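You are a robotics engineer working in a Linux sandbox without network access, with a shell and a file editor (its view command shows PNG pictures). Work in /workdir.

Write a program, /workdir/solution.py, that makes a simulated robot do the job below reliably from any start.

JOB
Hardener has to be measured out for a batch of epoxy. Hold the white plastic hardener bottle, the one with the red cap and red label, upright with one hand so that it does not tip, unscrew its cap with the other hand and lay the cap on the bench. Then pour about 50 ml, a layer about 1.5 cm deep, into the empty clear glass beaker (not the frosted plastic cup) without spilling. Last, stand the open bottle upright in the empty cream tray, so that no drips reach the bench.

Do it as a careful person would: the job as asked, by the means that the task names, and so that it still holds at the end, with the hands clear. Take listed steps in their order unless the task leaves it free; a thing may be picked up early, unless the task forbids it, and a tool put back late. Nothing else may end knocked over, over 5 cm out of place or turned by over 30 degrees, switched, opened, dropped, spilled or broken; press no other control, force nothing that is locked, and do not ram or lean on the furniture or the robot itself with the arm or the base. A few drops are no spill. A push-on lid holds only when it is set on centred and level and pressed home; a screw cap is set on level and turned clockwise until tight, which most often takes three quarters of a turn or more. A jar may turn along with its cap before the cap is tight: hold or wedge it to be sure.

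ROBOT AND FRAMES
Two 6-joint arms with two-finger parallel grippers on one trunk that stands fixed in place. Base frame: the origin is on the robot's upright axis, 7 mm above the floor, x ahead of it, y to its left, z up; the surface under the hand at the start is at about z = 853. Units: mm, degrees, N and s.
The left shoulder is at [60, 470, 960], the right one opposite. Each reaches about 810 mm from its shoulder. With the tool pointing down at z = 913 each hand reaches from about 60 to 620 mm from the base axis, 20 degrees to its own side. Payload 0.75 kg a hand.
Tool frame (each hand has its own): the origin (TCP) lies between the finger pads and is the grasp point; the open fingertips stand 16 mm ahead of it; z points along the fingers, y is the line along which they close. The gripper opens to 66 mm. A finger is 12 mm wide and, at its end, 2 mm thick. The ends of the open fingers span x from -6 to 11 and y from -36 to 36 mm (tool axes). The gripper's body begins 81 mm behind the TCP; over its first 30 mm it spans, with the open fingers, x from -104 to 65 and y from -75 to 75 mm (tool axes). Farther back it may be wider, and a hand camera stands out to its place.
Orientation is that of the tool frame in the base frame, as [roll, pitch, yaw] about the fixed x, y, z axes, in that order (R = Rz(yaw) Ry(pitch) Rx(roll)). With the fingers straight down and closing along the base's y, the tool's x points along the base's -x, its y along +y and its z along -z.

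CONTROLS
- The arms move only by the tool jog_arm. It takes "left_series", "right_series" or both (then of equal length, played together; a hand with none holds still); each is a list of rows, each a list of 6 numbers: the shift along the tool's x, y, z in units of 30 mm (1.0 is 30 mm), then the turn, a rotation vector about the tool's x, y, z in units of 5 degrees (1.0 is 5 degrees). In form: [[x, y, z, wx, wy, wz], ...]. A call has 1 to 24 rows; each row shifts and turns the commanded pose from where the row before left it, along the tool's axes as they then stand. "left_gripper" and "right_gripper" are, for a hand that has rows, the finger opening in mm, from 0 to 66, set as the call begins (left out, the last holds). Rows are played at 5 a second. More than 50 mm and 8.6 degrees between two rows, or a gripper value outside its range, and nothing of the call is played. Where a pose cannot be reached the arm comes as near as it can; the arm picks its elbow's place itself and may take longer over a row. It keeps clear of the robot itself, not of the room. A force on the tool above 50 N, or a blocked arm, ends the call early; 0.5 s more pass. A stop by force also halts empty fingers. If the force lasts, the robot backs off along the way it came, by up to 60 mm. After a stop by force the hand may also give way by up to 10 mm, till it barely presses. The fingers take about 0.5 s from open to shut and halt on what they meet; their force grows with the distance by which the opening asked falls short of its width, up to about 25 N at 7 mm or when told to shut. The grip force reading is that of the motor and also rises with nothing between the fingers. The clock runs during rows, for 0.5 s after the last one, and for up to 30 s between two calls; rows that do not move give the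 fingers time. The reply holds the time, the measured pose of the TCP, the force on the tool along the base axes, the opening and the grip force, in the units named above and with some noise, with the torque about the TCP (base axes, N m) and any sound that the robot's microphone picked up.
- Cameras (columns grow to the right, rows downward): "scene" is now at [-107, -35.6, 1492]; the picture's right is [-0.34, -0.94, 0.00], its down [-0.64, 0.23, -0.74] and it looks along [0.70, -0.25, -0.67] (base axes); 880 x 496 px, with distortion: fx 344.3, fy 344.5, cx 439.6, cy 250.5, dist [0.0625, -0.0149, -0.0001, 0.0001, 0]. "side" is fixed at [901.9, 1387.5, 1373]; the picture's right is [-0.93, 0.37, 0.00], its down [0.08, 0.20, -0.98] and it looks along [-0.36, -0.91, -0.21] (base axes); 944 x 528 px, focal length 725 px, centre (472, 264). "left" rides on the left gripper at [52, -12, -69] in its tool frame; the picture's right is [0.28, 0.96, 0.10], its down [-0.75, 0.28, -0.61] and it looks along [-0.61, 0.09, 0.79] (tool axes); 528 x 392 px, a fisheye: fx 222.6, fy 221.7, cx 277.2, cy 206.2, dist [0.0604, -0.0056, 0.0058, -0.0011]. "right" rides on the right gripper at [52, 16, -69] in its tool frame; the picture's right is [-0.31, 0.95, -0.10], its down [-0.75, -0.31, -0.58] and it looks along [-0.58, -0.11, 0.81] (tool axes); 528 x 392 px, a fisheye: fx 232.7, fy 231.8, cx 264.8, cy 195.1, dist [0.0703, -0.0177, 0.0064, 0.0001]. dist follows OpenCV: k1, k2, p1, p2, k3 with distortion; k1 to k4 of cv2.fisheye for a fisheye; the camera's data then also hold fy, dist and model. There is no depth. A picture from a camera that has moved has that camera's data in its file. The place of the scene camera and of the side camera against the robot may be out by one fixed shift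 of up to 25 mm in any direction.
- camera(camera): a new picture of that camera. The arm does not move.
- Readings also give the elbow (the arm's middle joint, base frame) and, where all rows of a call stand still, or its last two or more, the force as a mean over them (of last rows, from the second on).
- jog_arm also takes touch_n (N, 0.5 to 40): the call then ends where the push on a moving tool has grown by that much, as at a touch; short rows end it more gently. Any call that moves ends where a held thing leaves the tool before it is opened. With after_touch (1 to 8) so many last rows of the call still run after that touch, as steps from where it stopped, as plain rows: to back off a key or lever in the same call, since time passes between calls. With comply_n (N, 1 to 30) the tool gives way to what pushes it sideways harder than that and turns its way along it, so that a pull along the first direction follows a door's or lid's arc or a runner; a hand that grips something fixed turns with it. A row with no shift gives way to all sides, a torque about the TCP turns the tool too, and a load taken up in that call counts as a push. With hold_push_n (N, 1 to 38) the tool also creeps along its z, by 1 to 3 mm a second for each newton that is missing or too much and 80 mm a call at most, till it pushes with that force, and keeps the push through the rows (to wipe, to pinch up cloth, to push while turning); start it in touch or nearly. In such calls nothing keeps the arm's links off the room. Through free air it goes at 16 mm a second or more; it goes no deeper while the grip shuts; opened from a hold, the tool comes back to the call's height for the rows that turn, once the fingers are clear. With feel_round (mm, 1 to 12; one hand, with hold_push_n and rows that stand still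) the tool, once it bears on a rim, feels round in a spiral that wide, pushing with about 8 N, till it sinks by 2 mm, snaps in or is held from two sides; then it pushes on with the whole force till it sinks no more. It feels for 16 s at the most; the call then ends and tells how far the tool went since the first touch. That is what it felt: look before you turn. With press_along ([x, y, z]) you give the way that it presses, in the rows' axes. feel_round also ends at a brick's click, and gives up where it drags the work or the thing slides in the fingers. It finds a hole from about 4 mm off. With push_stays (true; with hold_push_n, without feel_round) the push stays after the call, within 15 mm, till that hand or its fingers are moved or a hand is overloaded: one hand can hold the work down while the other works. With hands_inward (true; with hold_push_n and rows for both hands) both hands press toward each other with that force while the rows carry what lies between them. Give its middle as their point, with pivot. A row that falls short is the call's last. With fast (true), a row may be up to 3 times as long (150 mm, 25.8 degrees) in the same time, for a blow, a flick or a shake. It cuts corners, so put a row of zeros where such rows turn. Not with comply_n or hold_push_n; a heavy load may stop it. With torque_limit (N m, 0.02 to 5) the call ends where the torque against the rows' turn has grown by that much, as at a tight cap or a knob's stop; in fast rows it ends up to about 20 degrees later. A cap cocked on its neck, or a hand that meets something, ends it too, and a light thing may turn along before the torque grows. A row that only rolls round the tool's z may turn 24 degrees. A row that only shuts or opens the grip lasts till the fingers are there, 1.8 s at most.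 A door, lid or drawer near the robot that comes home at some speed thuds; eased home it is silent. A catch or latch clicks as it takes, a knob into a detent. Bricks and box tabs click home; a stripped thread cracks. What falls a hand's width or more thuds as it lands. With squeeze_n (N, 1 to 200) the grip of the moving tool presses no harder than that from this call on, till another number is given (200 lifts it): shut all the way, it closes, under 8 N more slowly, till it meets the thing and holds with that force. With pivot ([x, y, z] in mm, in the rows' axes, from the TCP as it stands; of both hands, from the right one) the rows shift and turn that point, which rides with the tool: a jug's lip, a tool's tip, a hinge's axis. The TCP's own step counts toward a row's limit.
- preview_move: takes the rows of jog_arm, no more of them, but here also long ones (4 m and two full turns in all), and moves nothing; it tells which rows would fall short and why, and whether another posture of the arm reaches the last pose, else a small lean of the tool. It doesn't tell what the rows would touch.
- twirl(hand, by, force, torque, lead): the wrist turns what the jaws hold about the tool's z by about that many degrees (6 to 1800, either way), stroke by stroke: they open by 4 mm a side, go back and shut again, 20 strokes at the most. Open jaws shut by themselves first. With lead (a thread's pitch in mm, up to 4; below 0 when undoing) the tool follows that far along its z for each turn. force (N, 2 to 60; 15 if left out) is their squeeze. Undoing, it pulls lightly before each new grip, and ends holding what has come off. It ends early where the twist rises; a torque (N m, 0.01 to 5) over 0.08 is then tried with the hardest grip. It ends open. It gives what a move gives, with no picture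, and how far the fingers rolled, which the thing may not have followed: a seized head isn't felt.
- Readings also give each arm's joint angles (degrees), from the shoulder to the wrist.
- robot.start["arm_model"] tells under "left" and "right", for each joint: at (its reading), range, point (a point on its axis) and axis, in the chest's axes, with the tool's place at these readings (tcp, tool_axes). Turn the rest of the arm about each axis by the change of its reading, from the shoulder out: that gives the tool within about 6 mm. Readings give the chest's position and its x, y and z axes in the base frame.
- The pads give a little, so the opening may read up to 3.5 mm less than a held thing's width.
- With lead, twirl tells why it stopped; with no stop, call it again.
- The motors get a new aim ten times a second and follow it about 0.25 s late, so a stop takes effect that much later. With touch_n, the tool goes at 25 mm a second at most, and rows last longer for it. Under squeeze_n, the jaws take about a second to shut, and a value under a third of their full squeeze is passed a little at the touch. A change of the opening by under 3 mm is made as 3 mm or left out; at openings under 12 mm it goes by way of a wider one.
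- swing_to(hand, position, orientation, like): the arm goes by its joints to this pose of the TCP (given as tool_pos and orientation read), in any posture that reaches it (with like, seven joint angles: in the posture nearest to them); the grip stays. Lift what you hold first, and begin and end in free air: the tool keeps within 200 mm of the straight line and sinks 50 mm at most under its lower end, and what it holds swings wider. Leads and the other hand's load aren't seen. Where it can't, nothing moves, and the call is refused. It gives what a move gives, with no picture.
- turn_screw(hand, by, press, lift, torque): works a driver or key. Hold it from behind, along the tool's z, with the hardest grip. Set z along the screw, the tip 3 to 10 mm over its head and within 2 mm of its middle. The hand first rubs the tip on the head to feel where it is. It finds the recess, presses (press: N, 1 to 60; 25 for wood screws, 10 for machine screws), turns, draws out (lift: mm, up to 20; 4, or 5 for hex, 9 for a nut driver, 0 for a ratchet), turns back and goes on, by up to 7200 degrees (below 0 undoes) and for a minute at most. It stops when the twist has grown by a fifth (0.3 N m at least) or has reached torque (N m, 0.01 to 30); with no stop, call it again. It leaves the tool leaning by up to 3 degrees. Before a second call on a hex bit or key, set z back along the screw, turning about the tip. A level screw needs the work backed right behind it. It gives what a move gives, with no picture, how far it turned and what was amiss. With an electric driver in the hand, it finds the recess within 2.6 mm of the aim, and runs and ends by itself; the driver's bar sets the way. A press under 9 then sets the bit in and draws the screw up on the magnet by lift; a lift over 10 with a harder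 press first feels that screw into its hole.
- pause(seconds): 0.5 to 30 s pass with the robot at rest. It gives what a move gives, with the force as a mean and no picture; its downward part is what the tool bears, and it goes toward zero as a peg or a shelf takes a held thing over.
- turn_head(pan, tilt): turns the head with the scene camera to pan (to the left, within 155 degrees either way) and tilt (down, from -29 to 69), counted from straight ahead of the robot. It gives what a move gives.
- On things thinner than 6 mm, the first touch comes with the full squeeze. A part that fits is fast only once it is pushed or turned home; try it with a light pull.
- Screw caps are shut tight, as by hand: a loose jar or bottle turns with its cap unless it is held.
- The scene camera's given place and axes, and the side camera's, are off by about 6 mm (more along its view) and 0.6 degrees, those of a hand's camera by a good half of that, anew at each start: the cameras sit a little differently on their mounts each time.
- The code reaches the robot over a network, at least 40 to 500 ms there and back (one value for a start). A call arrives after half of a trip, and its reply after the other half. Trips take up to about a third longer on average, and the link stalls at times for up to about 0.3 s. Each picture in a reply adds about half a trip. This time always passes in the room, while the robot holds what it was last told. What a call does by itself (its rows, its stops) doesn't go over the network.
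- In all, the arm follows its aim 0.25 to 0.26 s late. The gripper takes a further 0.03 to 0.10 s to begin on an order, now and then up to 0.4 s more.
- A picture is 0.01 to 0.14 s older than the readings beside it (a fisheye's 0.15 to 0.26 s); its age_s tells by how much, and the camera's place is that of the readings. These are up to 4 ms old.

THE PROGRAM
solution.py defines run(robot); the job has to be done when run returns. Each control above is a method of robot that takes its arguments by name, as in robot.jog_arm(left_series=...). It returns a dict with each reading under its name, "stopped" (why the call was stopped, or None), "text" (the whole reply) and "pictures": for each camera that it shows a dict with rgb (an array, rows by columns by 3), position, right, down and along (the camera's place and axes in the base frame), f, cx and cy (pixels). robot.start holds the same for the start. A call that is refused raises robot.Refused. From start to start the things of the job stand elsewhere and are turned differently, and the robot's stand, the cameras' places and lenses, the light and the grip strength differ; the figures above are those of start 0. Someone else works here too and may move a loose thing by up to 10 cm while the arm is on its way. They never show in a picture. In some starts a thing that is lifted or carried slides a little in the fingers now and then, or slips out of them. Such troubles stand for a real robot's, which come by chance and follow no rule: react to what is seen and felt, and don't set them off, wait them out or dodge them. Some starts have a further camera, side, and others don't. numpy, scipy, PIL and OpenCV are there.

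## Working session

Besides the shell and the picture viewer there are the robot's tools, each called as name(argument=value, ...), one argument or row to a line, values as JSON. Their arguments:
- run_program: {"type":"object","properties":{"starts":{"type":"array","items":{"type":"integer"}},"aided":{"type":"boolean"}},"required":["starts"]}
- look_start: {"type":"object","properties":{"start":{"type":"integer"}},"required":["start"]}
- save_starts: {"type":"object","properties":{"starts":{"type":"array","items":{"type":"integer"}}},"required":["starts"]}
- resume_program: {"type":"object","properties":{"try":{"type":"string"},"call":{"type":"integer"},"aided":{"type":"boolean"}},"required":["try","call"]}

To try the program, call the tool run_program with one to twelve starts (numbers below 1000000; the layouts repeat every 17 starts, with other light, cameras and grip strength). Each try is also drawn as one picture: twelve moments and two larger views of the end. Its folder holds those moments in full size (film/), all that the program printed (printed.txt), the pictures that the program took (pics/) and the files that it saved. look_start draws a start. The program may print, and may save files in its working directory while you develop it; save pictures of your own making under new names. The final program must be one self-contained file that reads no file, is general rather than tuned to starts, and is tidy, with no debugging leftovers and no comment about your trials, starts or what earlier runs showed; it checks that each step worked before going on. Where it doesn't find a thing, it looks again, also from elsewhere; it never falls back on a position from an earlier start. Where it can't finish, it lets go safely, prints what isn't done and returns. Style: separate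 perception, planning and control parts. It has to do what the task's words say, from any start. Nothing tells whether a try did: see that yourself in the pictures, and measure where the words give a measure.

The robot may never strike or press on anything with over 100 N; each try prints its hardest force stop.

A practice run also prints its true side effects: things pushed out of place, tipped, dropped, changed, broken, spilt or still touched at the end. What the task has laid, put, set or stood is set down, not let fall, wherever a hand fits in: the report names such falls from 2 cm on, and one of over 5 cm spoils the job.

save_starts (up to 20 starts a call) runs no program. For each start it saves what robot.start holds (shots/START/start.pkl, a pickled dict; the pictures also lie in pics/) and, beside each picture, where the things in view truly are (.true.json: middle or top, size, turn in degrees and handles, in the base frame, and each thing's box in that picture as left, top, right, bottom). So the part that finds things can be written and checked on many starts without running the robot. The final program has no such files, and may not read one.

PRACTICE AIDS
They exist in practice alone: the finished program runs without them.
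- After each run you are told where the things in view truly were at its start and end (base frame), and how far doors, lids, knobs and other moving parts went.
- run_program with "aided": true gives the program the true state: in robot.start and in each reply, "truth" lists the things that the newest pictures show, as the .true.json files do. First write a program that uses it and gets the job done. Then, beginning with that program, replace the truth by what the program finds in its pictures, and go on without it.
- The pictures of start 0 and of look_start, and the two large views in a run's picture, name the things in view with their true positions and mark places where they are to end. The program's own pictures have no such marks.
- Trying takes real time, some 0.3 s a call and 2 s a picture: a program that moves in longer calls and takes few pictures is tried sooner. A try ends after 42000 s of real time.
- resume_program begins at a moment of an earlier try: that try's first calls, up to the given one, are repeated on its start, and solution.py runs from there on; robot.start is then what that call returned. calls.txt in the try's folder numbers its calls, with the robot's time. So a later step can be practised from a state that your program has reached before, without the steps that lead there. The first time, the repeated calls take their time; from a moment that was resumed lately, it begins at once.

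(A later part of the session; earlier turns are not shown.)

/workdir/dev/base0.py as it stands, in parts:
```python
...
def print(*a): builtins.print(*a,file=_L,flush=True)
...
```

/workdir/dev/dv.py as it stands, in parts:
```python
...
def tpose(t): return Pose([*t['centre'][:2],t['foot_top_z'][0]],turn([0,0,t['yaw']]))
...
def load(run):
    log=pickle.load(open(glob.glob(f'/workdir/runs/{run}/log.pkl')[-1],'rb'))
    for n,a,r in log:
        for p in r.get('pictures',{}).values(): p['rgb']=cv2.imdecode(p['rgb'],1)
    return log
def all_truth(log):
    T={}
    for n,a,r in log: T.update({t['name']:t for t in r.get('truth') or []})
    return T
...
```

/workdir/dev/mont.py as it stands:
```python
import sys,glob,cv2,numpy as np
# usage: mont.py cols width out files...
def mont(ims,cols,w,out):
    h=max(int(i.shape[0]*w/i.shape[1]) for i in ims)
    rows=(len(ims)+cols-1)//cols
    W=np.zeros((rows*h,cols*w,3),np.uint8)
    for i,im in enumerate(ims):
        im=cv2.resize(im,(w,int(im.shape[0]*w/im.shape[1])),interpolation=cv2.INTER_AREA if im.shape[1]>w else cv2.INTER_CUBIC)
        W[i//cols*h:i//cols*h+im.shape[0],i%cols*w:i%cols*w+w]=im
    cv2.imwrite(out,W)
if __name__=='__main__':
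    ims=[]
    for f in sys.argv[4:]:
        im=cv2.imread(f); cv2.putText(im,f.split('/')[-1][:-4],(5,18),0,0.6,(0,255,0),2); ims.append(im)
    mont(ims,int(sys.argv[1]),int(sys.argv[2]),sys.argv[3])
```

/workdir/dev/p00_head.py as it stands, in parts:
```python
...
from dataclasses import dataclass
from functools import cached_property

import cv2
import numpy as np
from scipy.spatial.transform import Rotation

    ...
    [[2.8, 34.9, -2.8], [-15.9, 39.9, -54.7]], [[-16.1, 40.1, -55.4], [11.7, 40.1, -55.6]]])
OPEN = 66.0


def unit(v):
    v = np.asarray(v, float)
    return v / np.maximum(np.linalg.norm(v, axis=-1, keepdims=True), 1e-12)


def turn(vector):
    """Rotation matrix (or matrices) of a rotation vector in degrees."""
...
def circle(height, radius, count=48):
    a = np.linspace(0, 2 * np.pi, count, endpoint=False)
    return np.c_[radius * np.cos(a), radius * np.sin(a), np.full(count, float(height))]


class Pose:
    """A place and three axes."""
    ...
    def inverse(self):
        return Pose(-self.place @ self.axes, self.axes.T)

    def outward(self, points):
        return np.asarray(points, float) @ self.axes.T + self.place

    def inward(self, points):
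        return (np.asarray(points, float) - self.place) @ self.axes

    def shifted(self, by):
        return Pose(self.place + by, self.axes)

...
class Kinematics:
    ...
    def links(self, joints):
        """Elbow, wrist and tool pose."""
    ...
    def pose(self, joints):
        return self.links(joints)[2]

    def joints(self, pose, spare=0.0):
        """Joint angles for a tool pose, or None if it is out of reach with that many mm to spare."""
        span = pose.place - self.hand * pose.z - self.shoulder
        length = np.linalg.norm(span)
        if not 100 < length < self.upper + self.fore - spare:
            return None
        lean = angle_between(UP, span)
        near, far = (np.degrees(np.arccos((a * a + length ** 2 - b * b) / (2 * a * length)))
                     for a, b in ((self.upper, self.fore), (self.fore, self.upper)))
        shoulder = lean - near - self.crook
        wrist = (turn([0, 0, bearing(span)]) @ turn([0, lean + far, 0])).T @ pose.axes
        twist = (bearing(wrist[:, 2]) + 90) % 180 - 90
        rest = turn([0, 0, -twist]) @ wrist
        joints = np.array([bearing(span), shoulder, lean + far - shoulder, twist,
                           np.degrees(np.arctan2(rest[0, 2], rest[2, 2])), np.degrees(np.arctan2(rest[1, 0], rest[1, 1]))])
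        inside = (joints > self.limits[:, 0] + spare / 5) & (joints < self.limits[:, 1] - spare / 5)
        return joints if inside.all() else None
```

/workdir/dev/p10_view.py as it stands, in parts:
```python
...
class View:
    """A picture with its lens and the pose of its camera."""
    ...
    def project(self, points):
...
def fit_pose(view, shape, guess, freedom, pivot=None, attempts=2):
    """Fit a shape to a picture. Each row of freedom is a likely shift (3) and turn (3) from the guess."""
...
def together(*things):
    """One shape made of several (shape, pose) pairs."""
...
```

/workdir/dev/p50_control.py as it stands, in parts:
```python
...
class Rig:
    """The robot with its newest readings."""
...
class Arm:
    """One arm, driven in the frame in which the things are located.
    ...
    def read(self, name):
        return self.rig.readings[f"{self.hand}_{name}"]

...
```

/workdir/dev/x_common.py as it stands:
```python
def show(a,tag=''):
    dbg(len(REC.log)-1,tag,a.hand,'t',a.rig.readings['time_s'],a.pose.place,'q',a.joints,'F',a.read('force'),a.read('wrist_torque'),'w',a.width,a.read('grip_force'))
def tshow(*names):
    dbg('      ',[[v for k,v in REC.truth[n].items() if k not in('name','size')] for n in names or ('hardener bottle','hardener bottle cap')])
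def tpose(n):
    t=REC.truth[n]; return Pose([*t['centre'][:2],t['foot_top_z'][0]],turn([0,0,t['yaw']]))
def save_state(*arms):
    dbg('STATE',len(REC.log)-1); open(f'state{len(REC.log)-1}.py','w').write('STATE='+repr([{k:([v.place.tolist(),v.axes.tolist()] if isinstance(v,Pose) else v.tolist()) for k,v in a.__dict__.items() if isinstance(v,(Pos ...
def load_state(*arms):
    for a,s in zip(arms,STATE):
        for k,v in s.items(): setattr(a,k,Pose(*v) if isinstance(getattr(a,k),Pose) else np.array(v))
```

View /tmp/m.png

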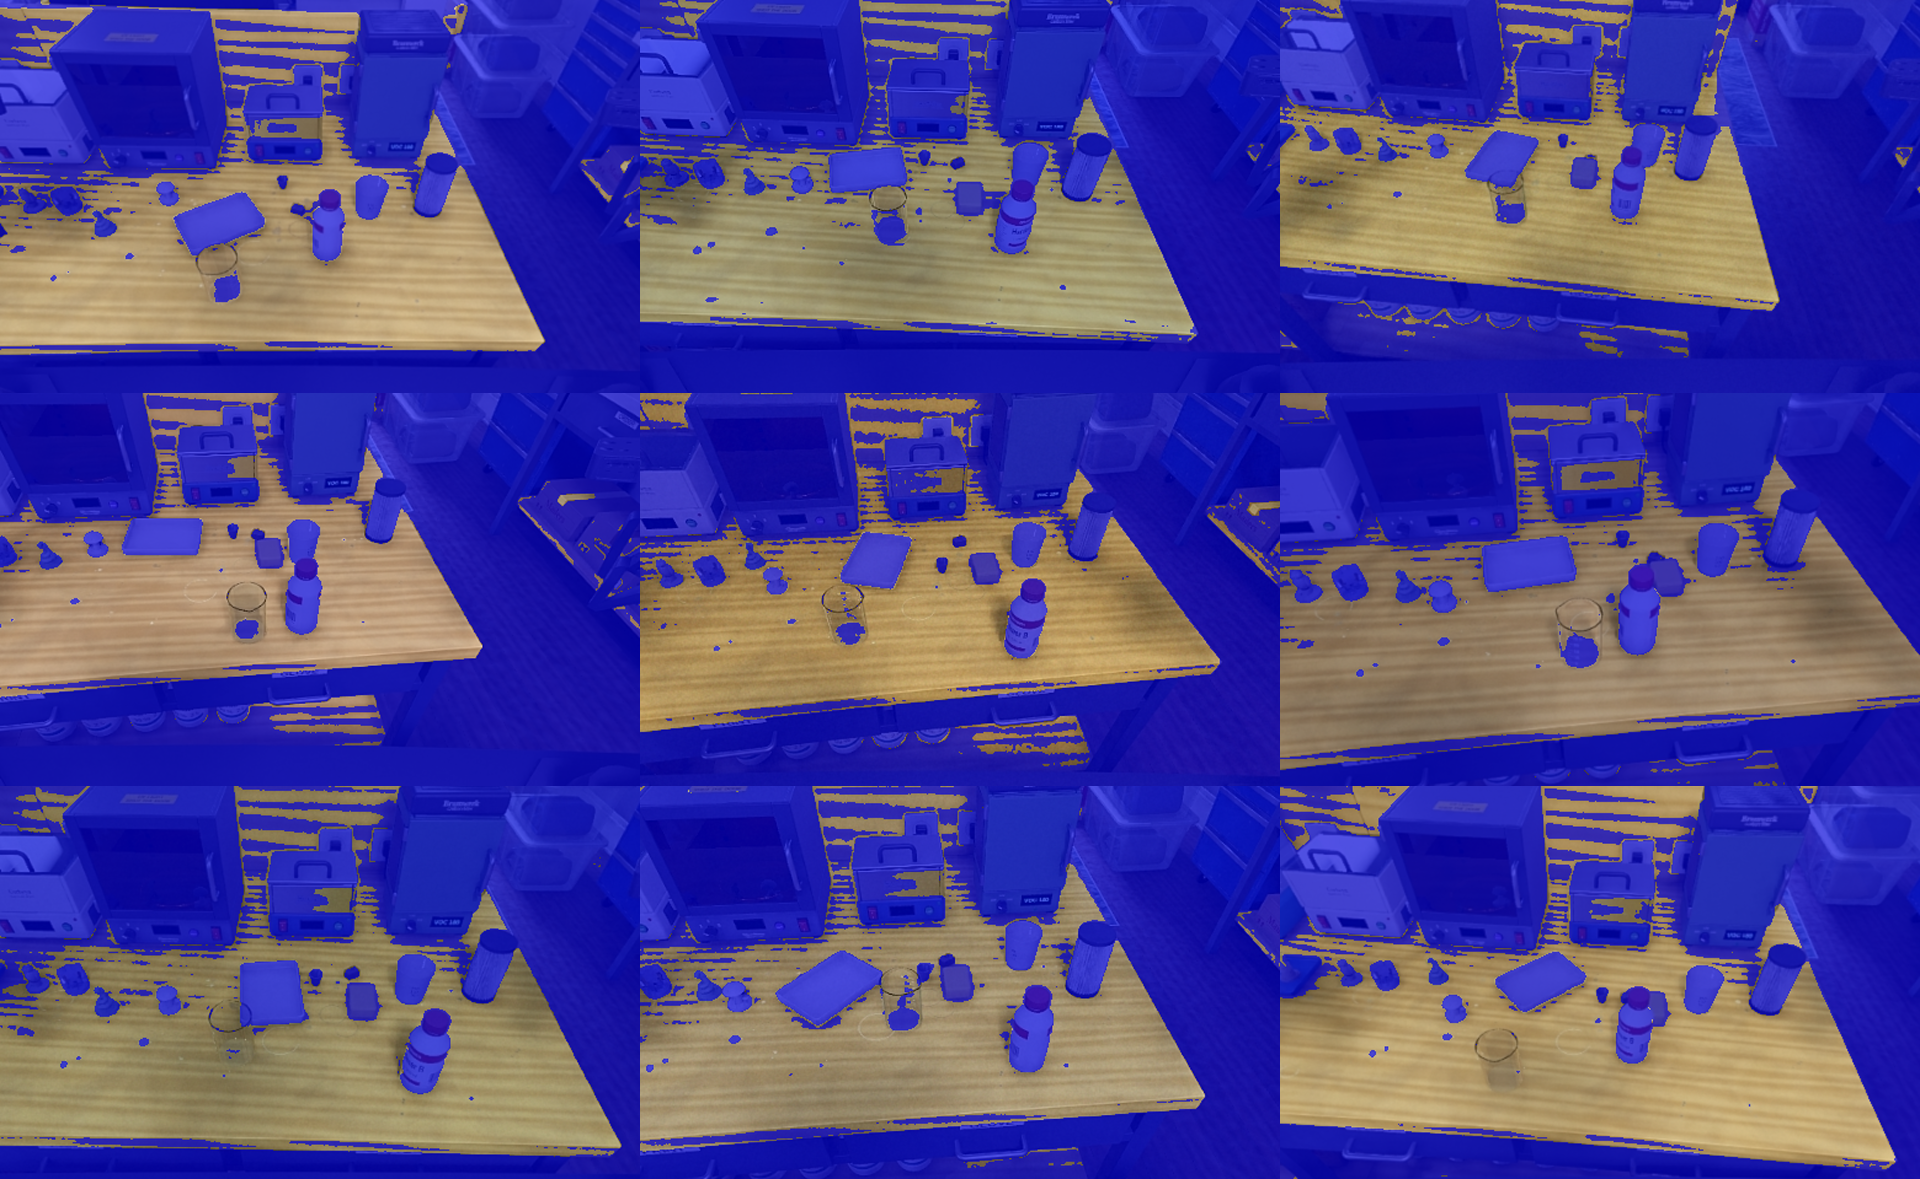

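```bash
cd /workdir/dev; cat > /tmp/z.py <<'E'
import cv2,sys,numpy as np
sys.path.insert(0,'/workdir/dev')
from mont import mont
P='/workdir/runs/007_start13/pics/'
rd=lambda n: cv2.GaussianBlur(cv2.imread(P+f'{n}_right.png').astype(np.float32),(0,0),0.6)[165:255,225:335][::-1,::-1]
e=rd(135); ims=[]; ims2=[]
for n in (144,146,151,153,155,160):
    d=np.log((rd(n)+8)/(e+8)); ims.append(np.clip(200+300*d,0,255).astype(np.uint8))
    print(n,(100*d[30:82:2,53:60].mean(1)).round().astype(int).T[[0,2]].tolist())
mont(ims,3,500,'/tmp/m.png')
E
python3 /tmp/z.py
```

```text
144 [[4, 4, 5, 3, 3, 3, 2, 2, 3, 2, -1, 2, 3, 3, 2, 4, 3, 3, 3, 3, 4, 4, 4, 5, 8, 3], [4, 3, 4, 3, 3, 3, 2, 1, 2, 2, 0, 2, 3, 3, 2, 4, 3, 3, 3, 3, 4, 4, 4, 4, 6, 3]]
146 [[3, 2, 3, 2, 2, 1, 0, 1, 1, 2, -1, -12, -30, -29, -33, -36, -43, -45, -35, -19, -4, 3, 3, 3, 3, 2], [2, 2, 2, 2, 1, 1, 0, 0, 1, 1, 0, -6, -15, -11, -13, -17, -20, -18, -13, -6, -1, 4, 4, 2, 3, 2]]
151 [[7, 6, 6, 6, 6, 5, 1, -9, -10, -15, -20, -43, -47, -40, -39, -34, -34, -37, -61, -85, -79, -64, -44, -10, 7, 5], [6, 5, 6, 6, 6, 4, -2, -13, -13, -15, -13, -19, -17, -18, -23, -21, -22, -23, -30, -29, -23, -18, -13, 0, 7, 5]]
153 [[0, 1, -3, -17, -31, -39, -19, -17, -31, -41, -49, -62, -70, -107, -127, -128, -128, -119, -93, -84, -86, -70, -50, -18, -2, -2], [-1, -1, -8, -24, -33, -35, -24, -22, -27, -32, -36, -42, -44, -55, -54, -50, -47, -43, -35, -29, -29, -24, -19, -6, -1, -2]]
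155 [[-19, -30, -32, -36, -34, -27, -40, -75, -99, -97, -106, -117, -116, -121, -123, -121, -124, -119, -109, -98, -85, -67, -46, -13, 1, 0], [-27, -35, -34, -36, -34, -29, -34, -47, -50, -47, -53, -59, -56, -54, -51, -46, -44, -41, -36, -31, -27, -21, -15, -3, 2, 0]]
160 [[-12, -15, -20, -32, -63, -78, -79, -78, -75, -68, -78, -89, -88, -86, -87, -87, -86, -77, -69, -61, -51, -42, -25, -1, 5, 1], [-27, -27, -29, -30, -38, -40, -41, -40, -36, -33, -39, -45, -44, -41, -39, -38, -37, -33, -30, -27, -23, -19, -15, -6, -2, -1]]
```

View /tmp/m.png

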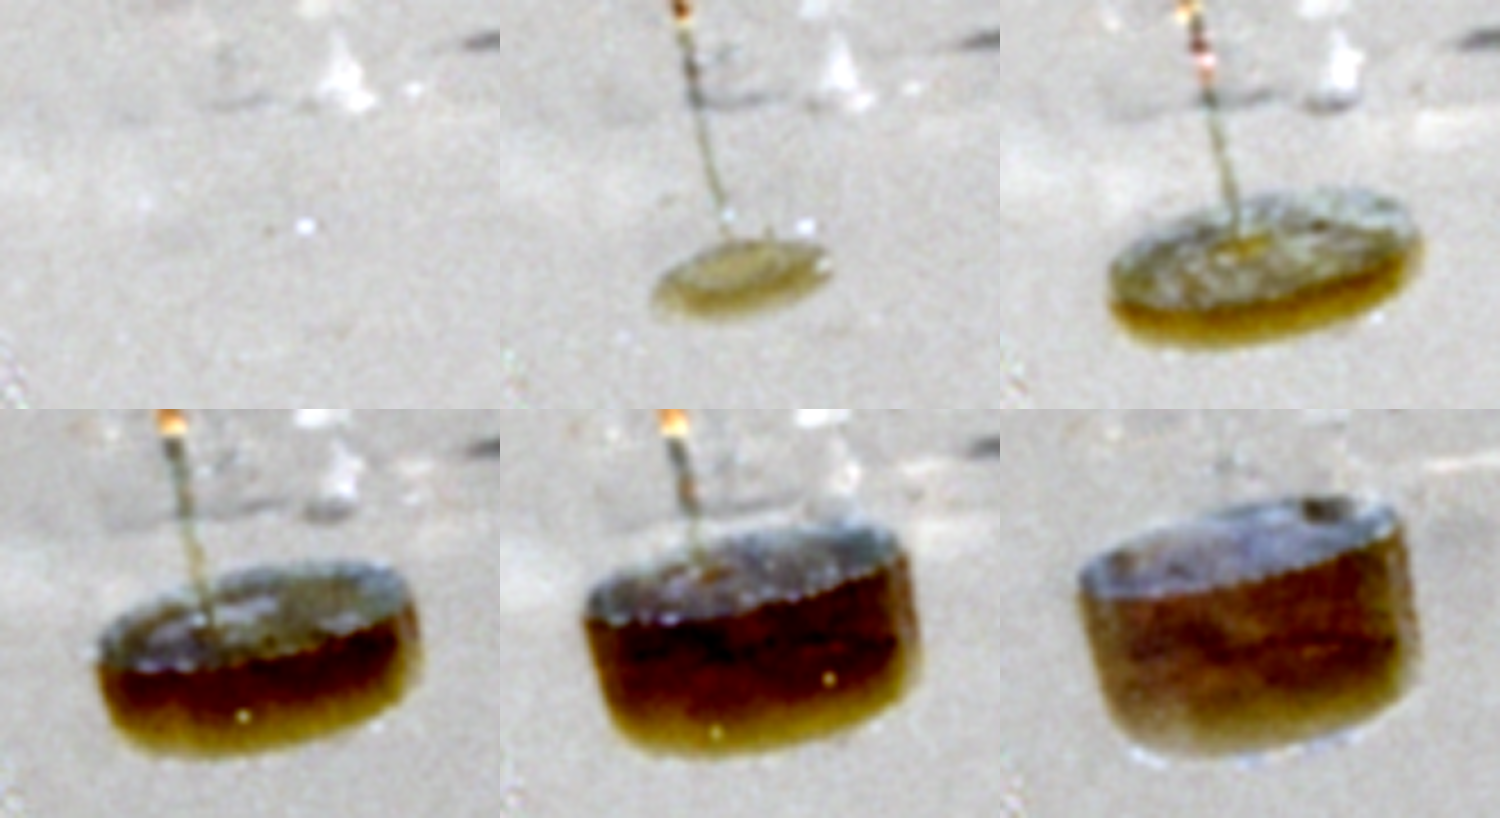

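```bash
cd /workdir/dev; python3 - <<'E'
import re
s=open('p00_head.py').read()
s=s.replace("from functools import cached_property\n","from functools import cached_property, partial\n").replace("from scipy.spatial","from scipy import ndimage\nfrom scipy.spatial")
s=s.replace("OPEN = 66.0\n","""OPEN = 66.0

# Balls (x, y, z, radius) that enclose a hand, in the tool frame, and the bottle.
HAND_BALLS = np.array(
    [[x, side * y, z, radius] for side in (-1, 1) for x, y, z, radius in (
        (3, 34, 6, 9), (0, 39, -18, 14), (-2, 46, -45, 22), (0, 52, -88, 28), (0, 18, -95, 32))]
    + [[52, 0, -69, 18], [-45, 0, -125, 22], [-84, 0, -115, 31], [0, 0, -130, 34], [0, 0, -165, 32]], float)
BOTTLE_BALLS = np.array([[0, 0, 22, 33], [0, 0, 55, 32], [0, 0, 90, 32], [0, 0, 135, 20]], float)
""")
s=s.replace("""    def shifted(self, by):
""","""    def carry(self, balls):
        return np.c_[self.outward(balls[:, :3]), balls[:, 3]]

    def shifted(self, by):
""")
s=s.replace("""    def joints(self, pose, spare=0.0):
""","""    def balls(self, joints):
        \"\"\"Balls that enclose the hand and the arm.\"\"\"
        elbow, wrist, tool = self.links(joints)
        arm = np.vstack([np.linspace(wrist, elbow, 8), np.linspace(elbow, self.shoulder, 7)[1:-2]])
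        return np.vstack([tool.carry(HAND_BALLS), np.c_[arm, np.full(len(arm), 36)]])

    def joints(self, pose, spare=0.0):
""")
open('p00_head.py','w').write(s)
E
cat > t3.py <<'E'
from dv import *
log=load('007_start13'); exec(open('/workdir/runs/007_start13/state30.py').read())
class Rb: start=pickle.load(open('/workdir/shots/13/start.pkl','rb'))
rig=Rig(Rb); L,R=Arm(rig,'left'),Arm(rig,'right'); exec(open('x_common.py').read()); load_state(L,R)
ims=[]
for i,(n,a,r) in enumerate(log):
    if 'left_tool_pos' in r: rig.readings=r
    for c in ('scene','side'):
        if c in r.get('pictures',{}) and i>60:
            v=View(r['pictures'][c]); S=4; im=cv2.resize(v.rgb.astype(np.uint8)[...,::-1],None,fx=S,fy=S,interpolation=cv2.INTER_CUBIC); im=(255*(im/255.)**0.7).astype(np.uint8)
            T=all_truth(log); K=tpose(T['lab beaker']); Y=tpose(T['finished tray'])
            f=fit_pose(v,together((beaker_outline,K),(tray_outline,Y)),Pose(),np.diag([10,10,10,0,0,0])[:3],K.place); v.pose=f.pose.inverse()@v.pose
            for A in (L,R):
                B=A.kinematics.balls(A.joints+A.errors[:6]); B[:,:3]+=A.errors[6:]
                for b in B:
                    p=v.project(b[:3]); rr=b[3]*v.focal[0]/v.pose.inward(b[:3])[2]
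                    cv2.circle(im,tuple((p*S).astype(int)),int(rr*S),(0,255,0),1,cv2.LINE_AA)
            p=v.project(np.array([390,100,1000.]))*S
            ims.append(cv2.getRectSubPix(im,(1100,750),tuple(map(float,p))))
mont(ims,2,900,'/tmp/m.png')
E
python3 t3.py
```

```text
Traceback (most recent call last):
  File "/workdir/dev/t3.py", line 11, in <module>
    T=all_truth(log); K=tpose(T['lab beaker']); Y=tpose(T['finished tray'])
                        ~~~~~^^^^^^^^^^^^^^^^^
  File "<string>", line 6, in tpose
NameError: name 'REC' is not defined
```

View /tmp/m.png

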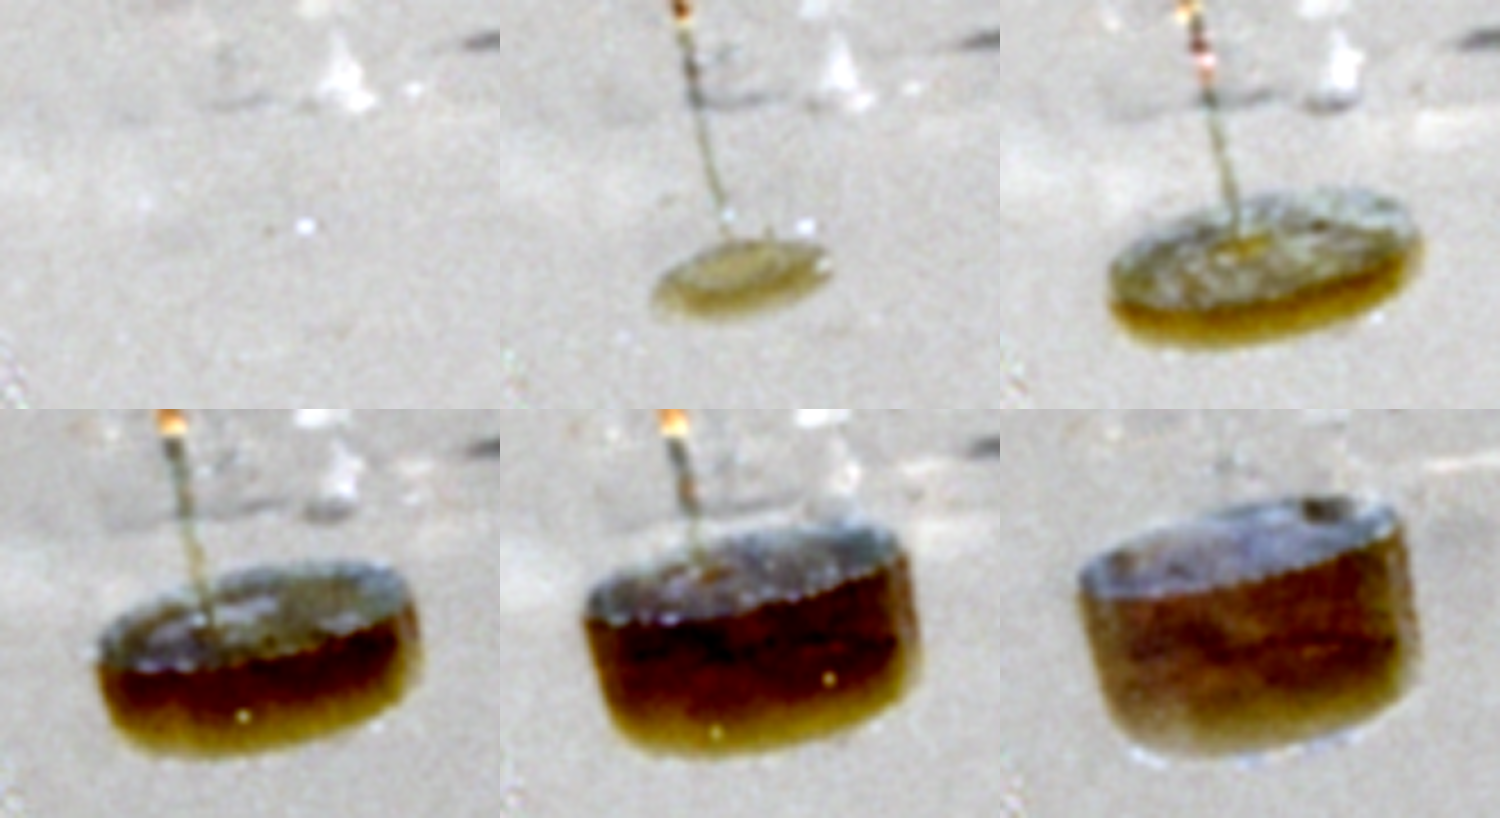

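```bash
cd /workdir/dev; cat >> dv.py <<'E'
def restore(arms,state):
    for a,s in zip(arms,state):
        for k,v in s.items(): setattr(a,k,Pose(*v) if isinstance(getattr(a,k),Pose) else np.array(v))
E
sed -i "s/exec(open('x_common.py').read()); load_state(L,R)/restore((L,R),STATE)/; s/mont(ims,2,900/mont(ims,2,750/" t3.py; rm /tmp/m.png; python3 t3.py
```

```text
(no output)
```

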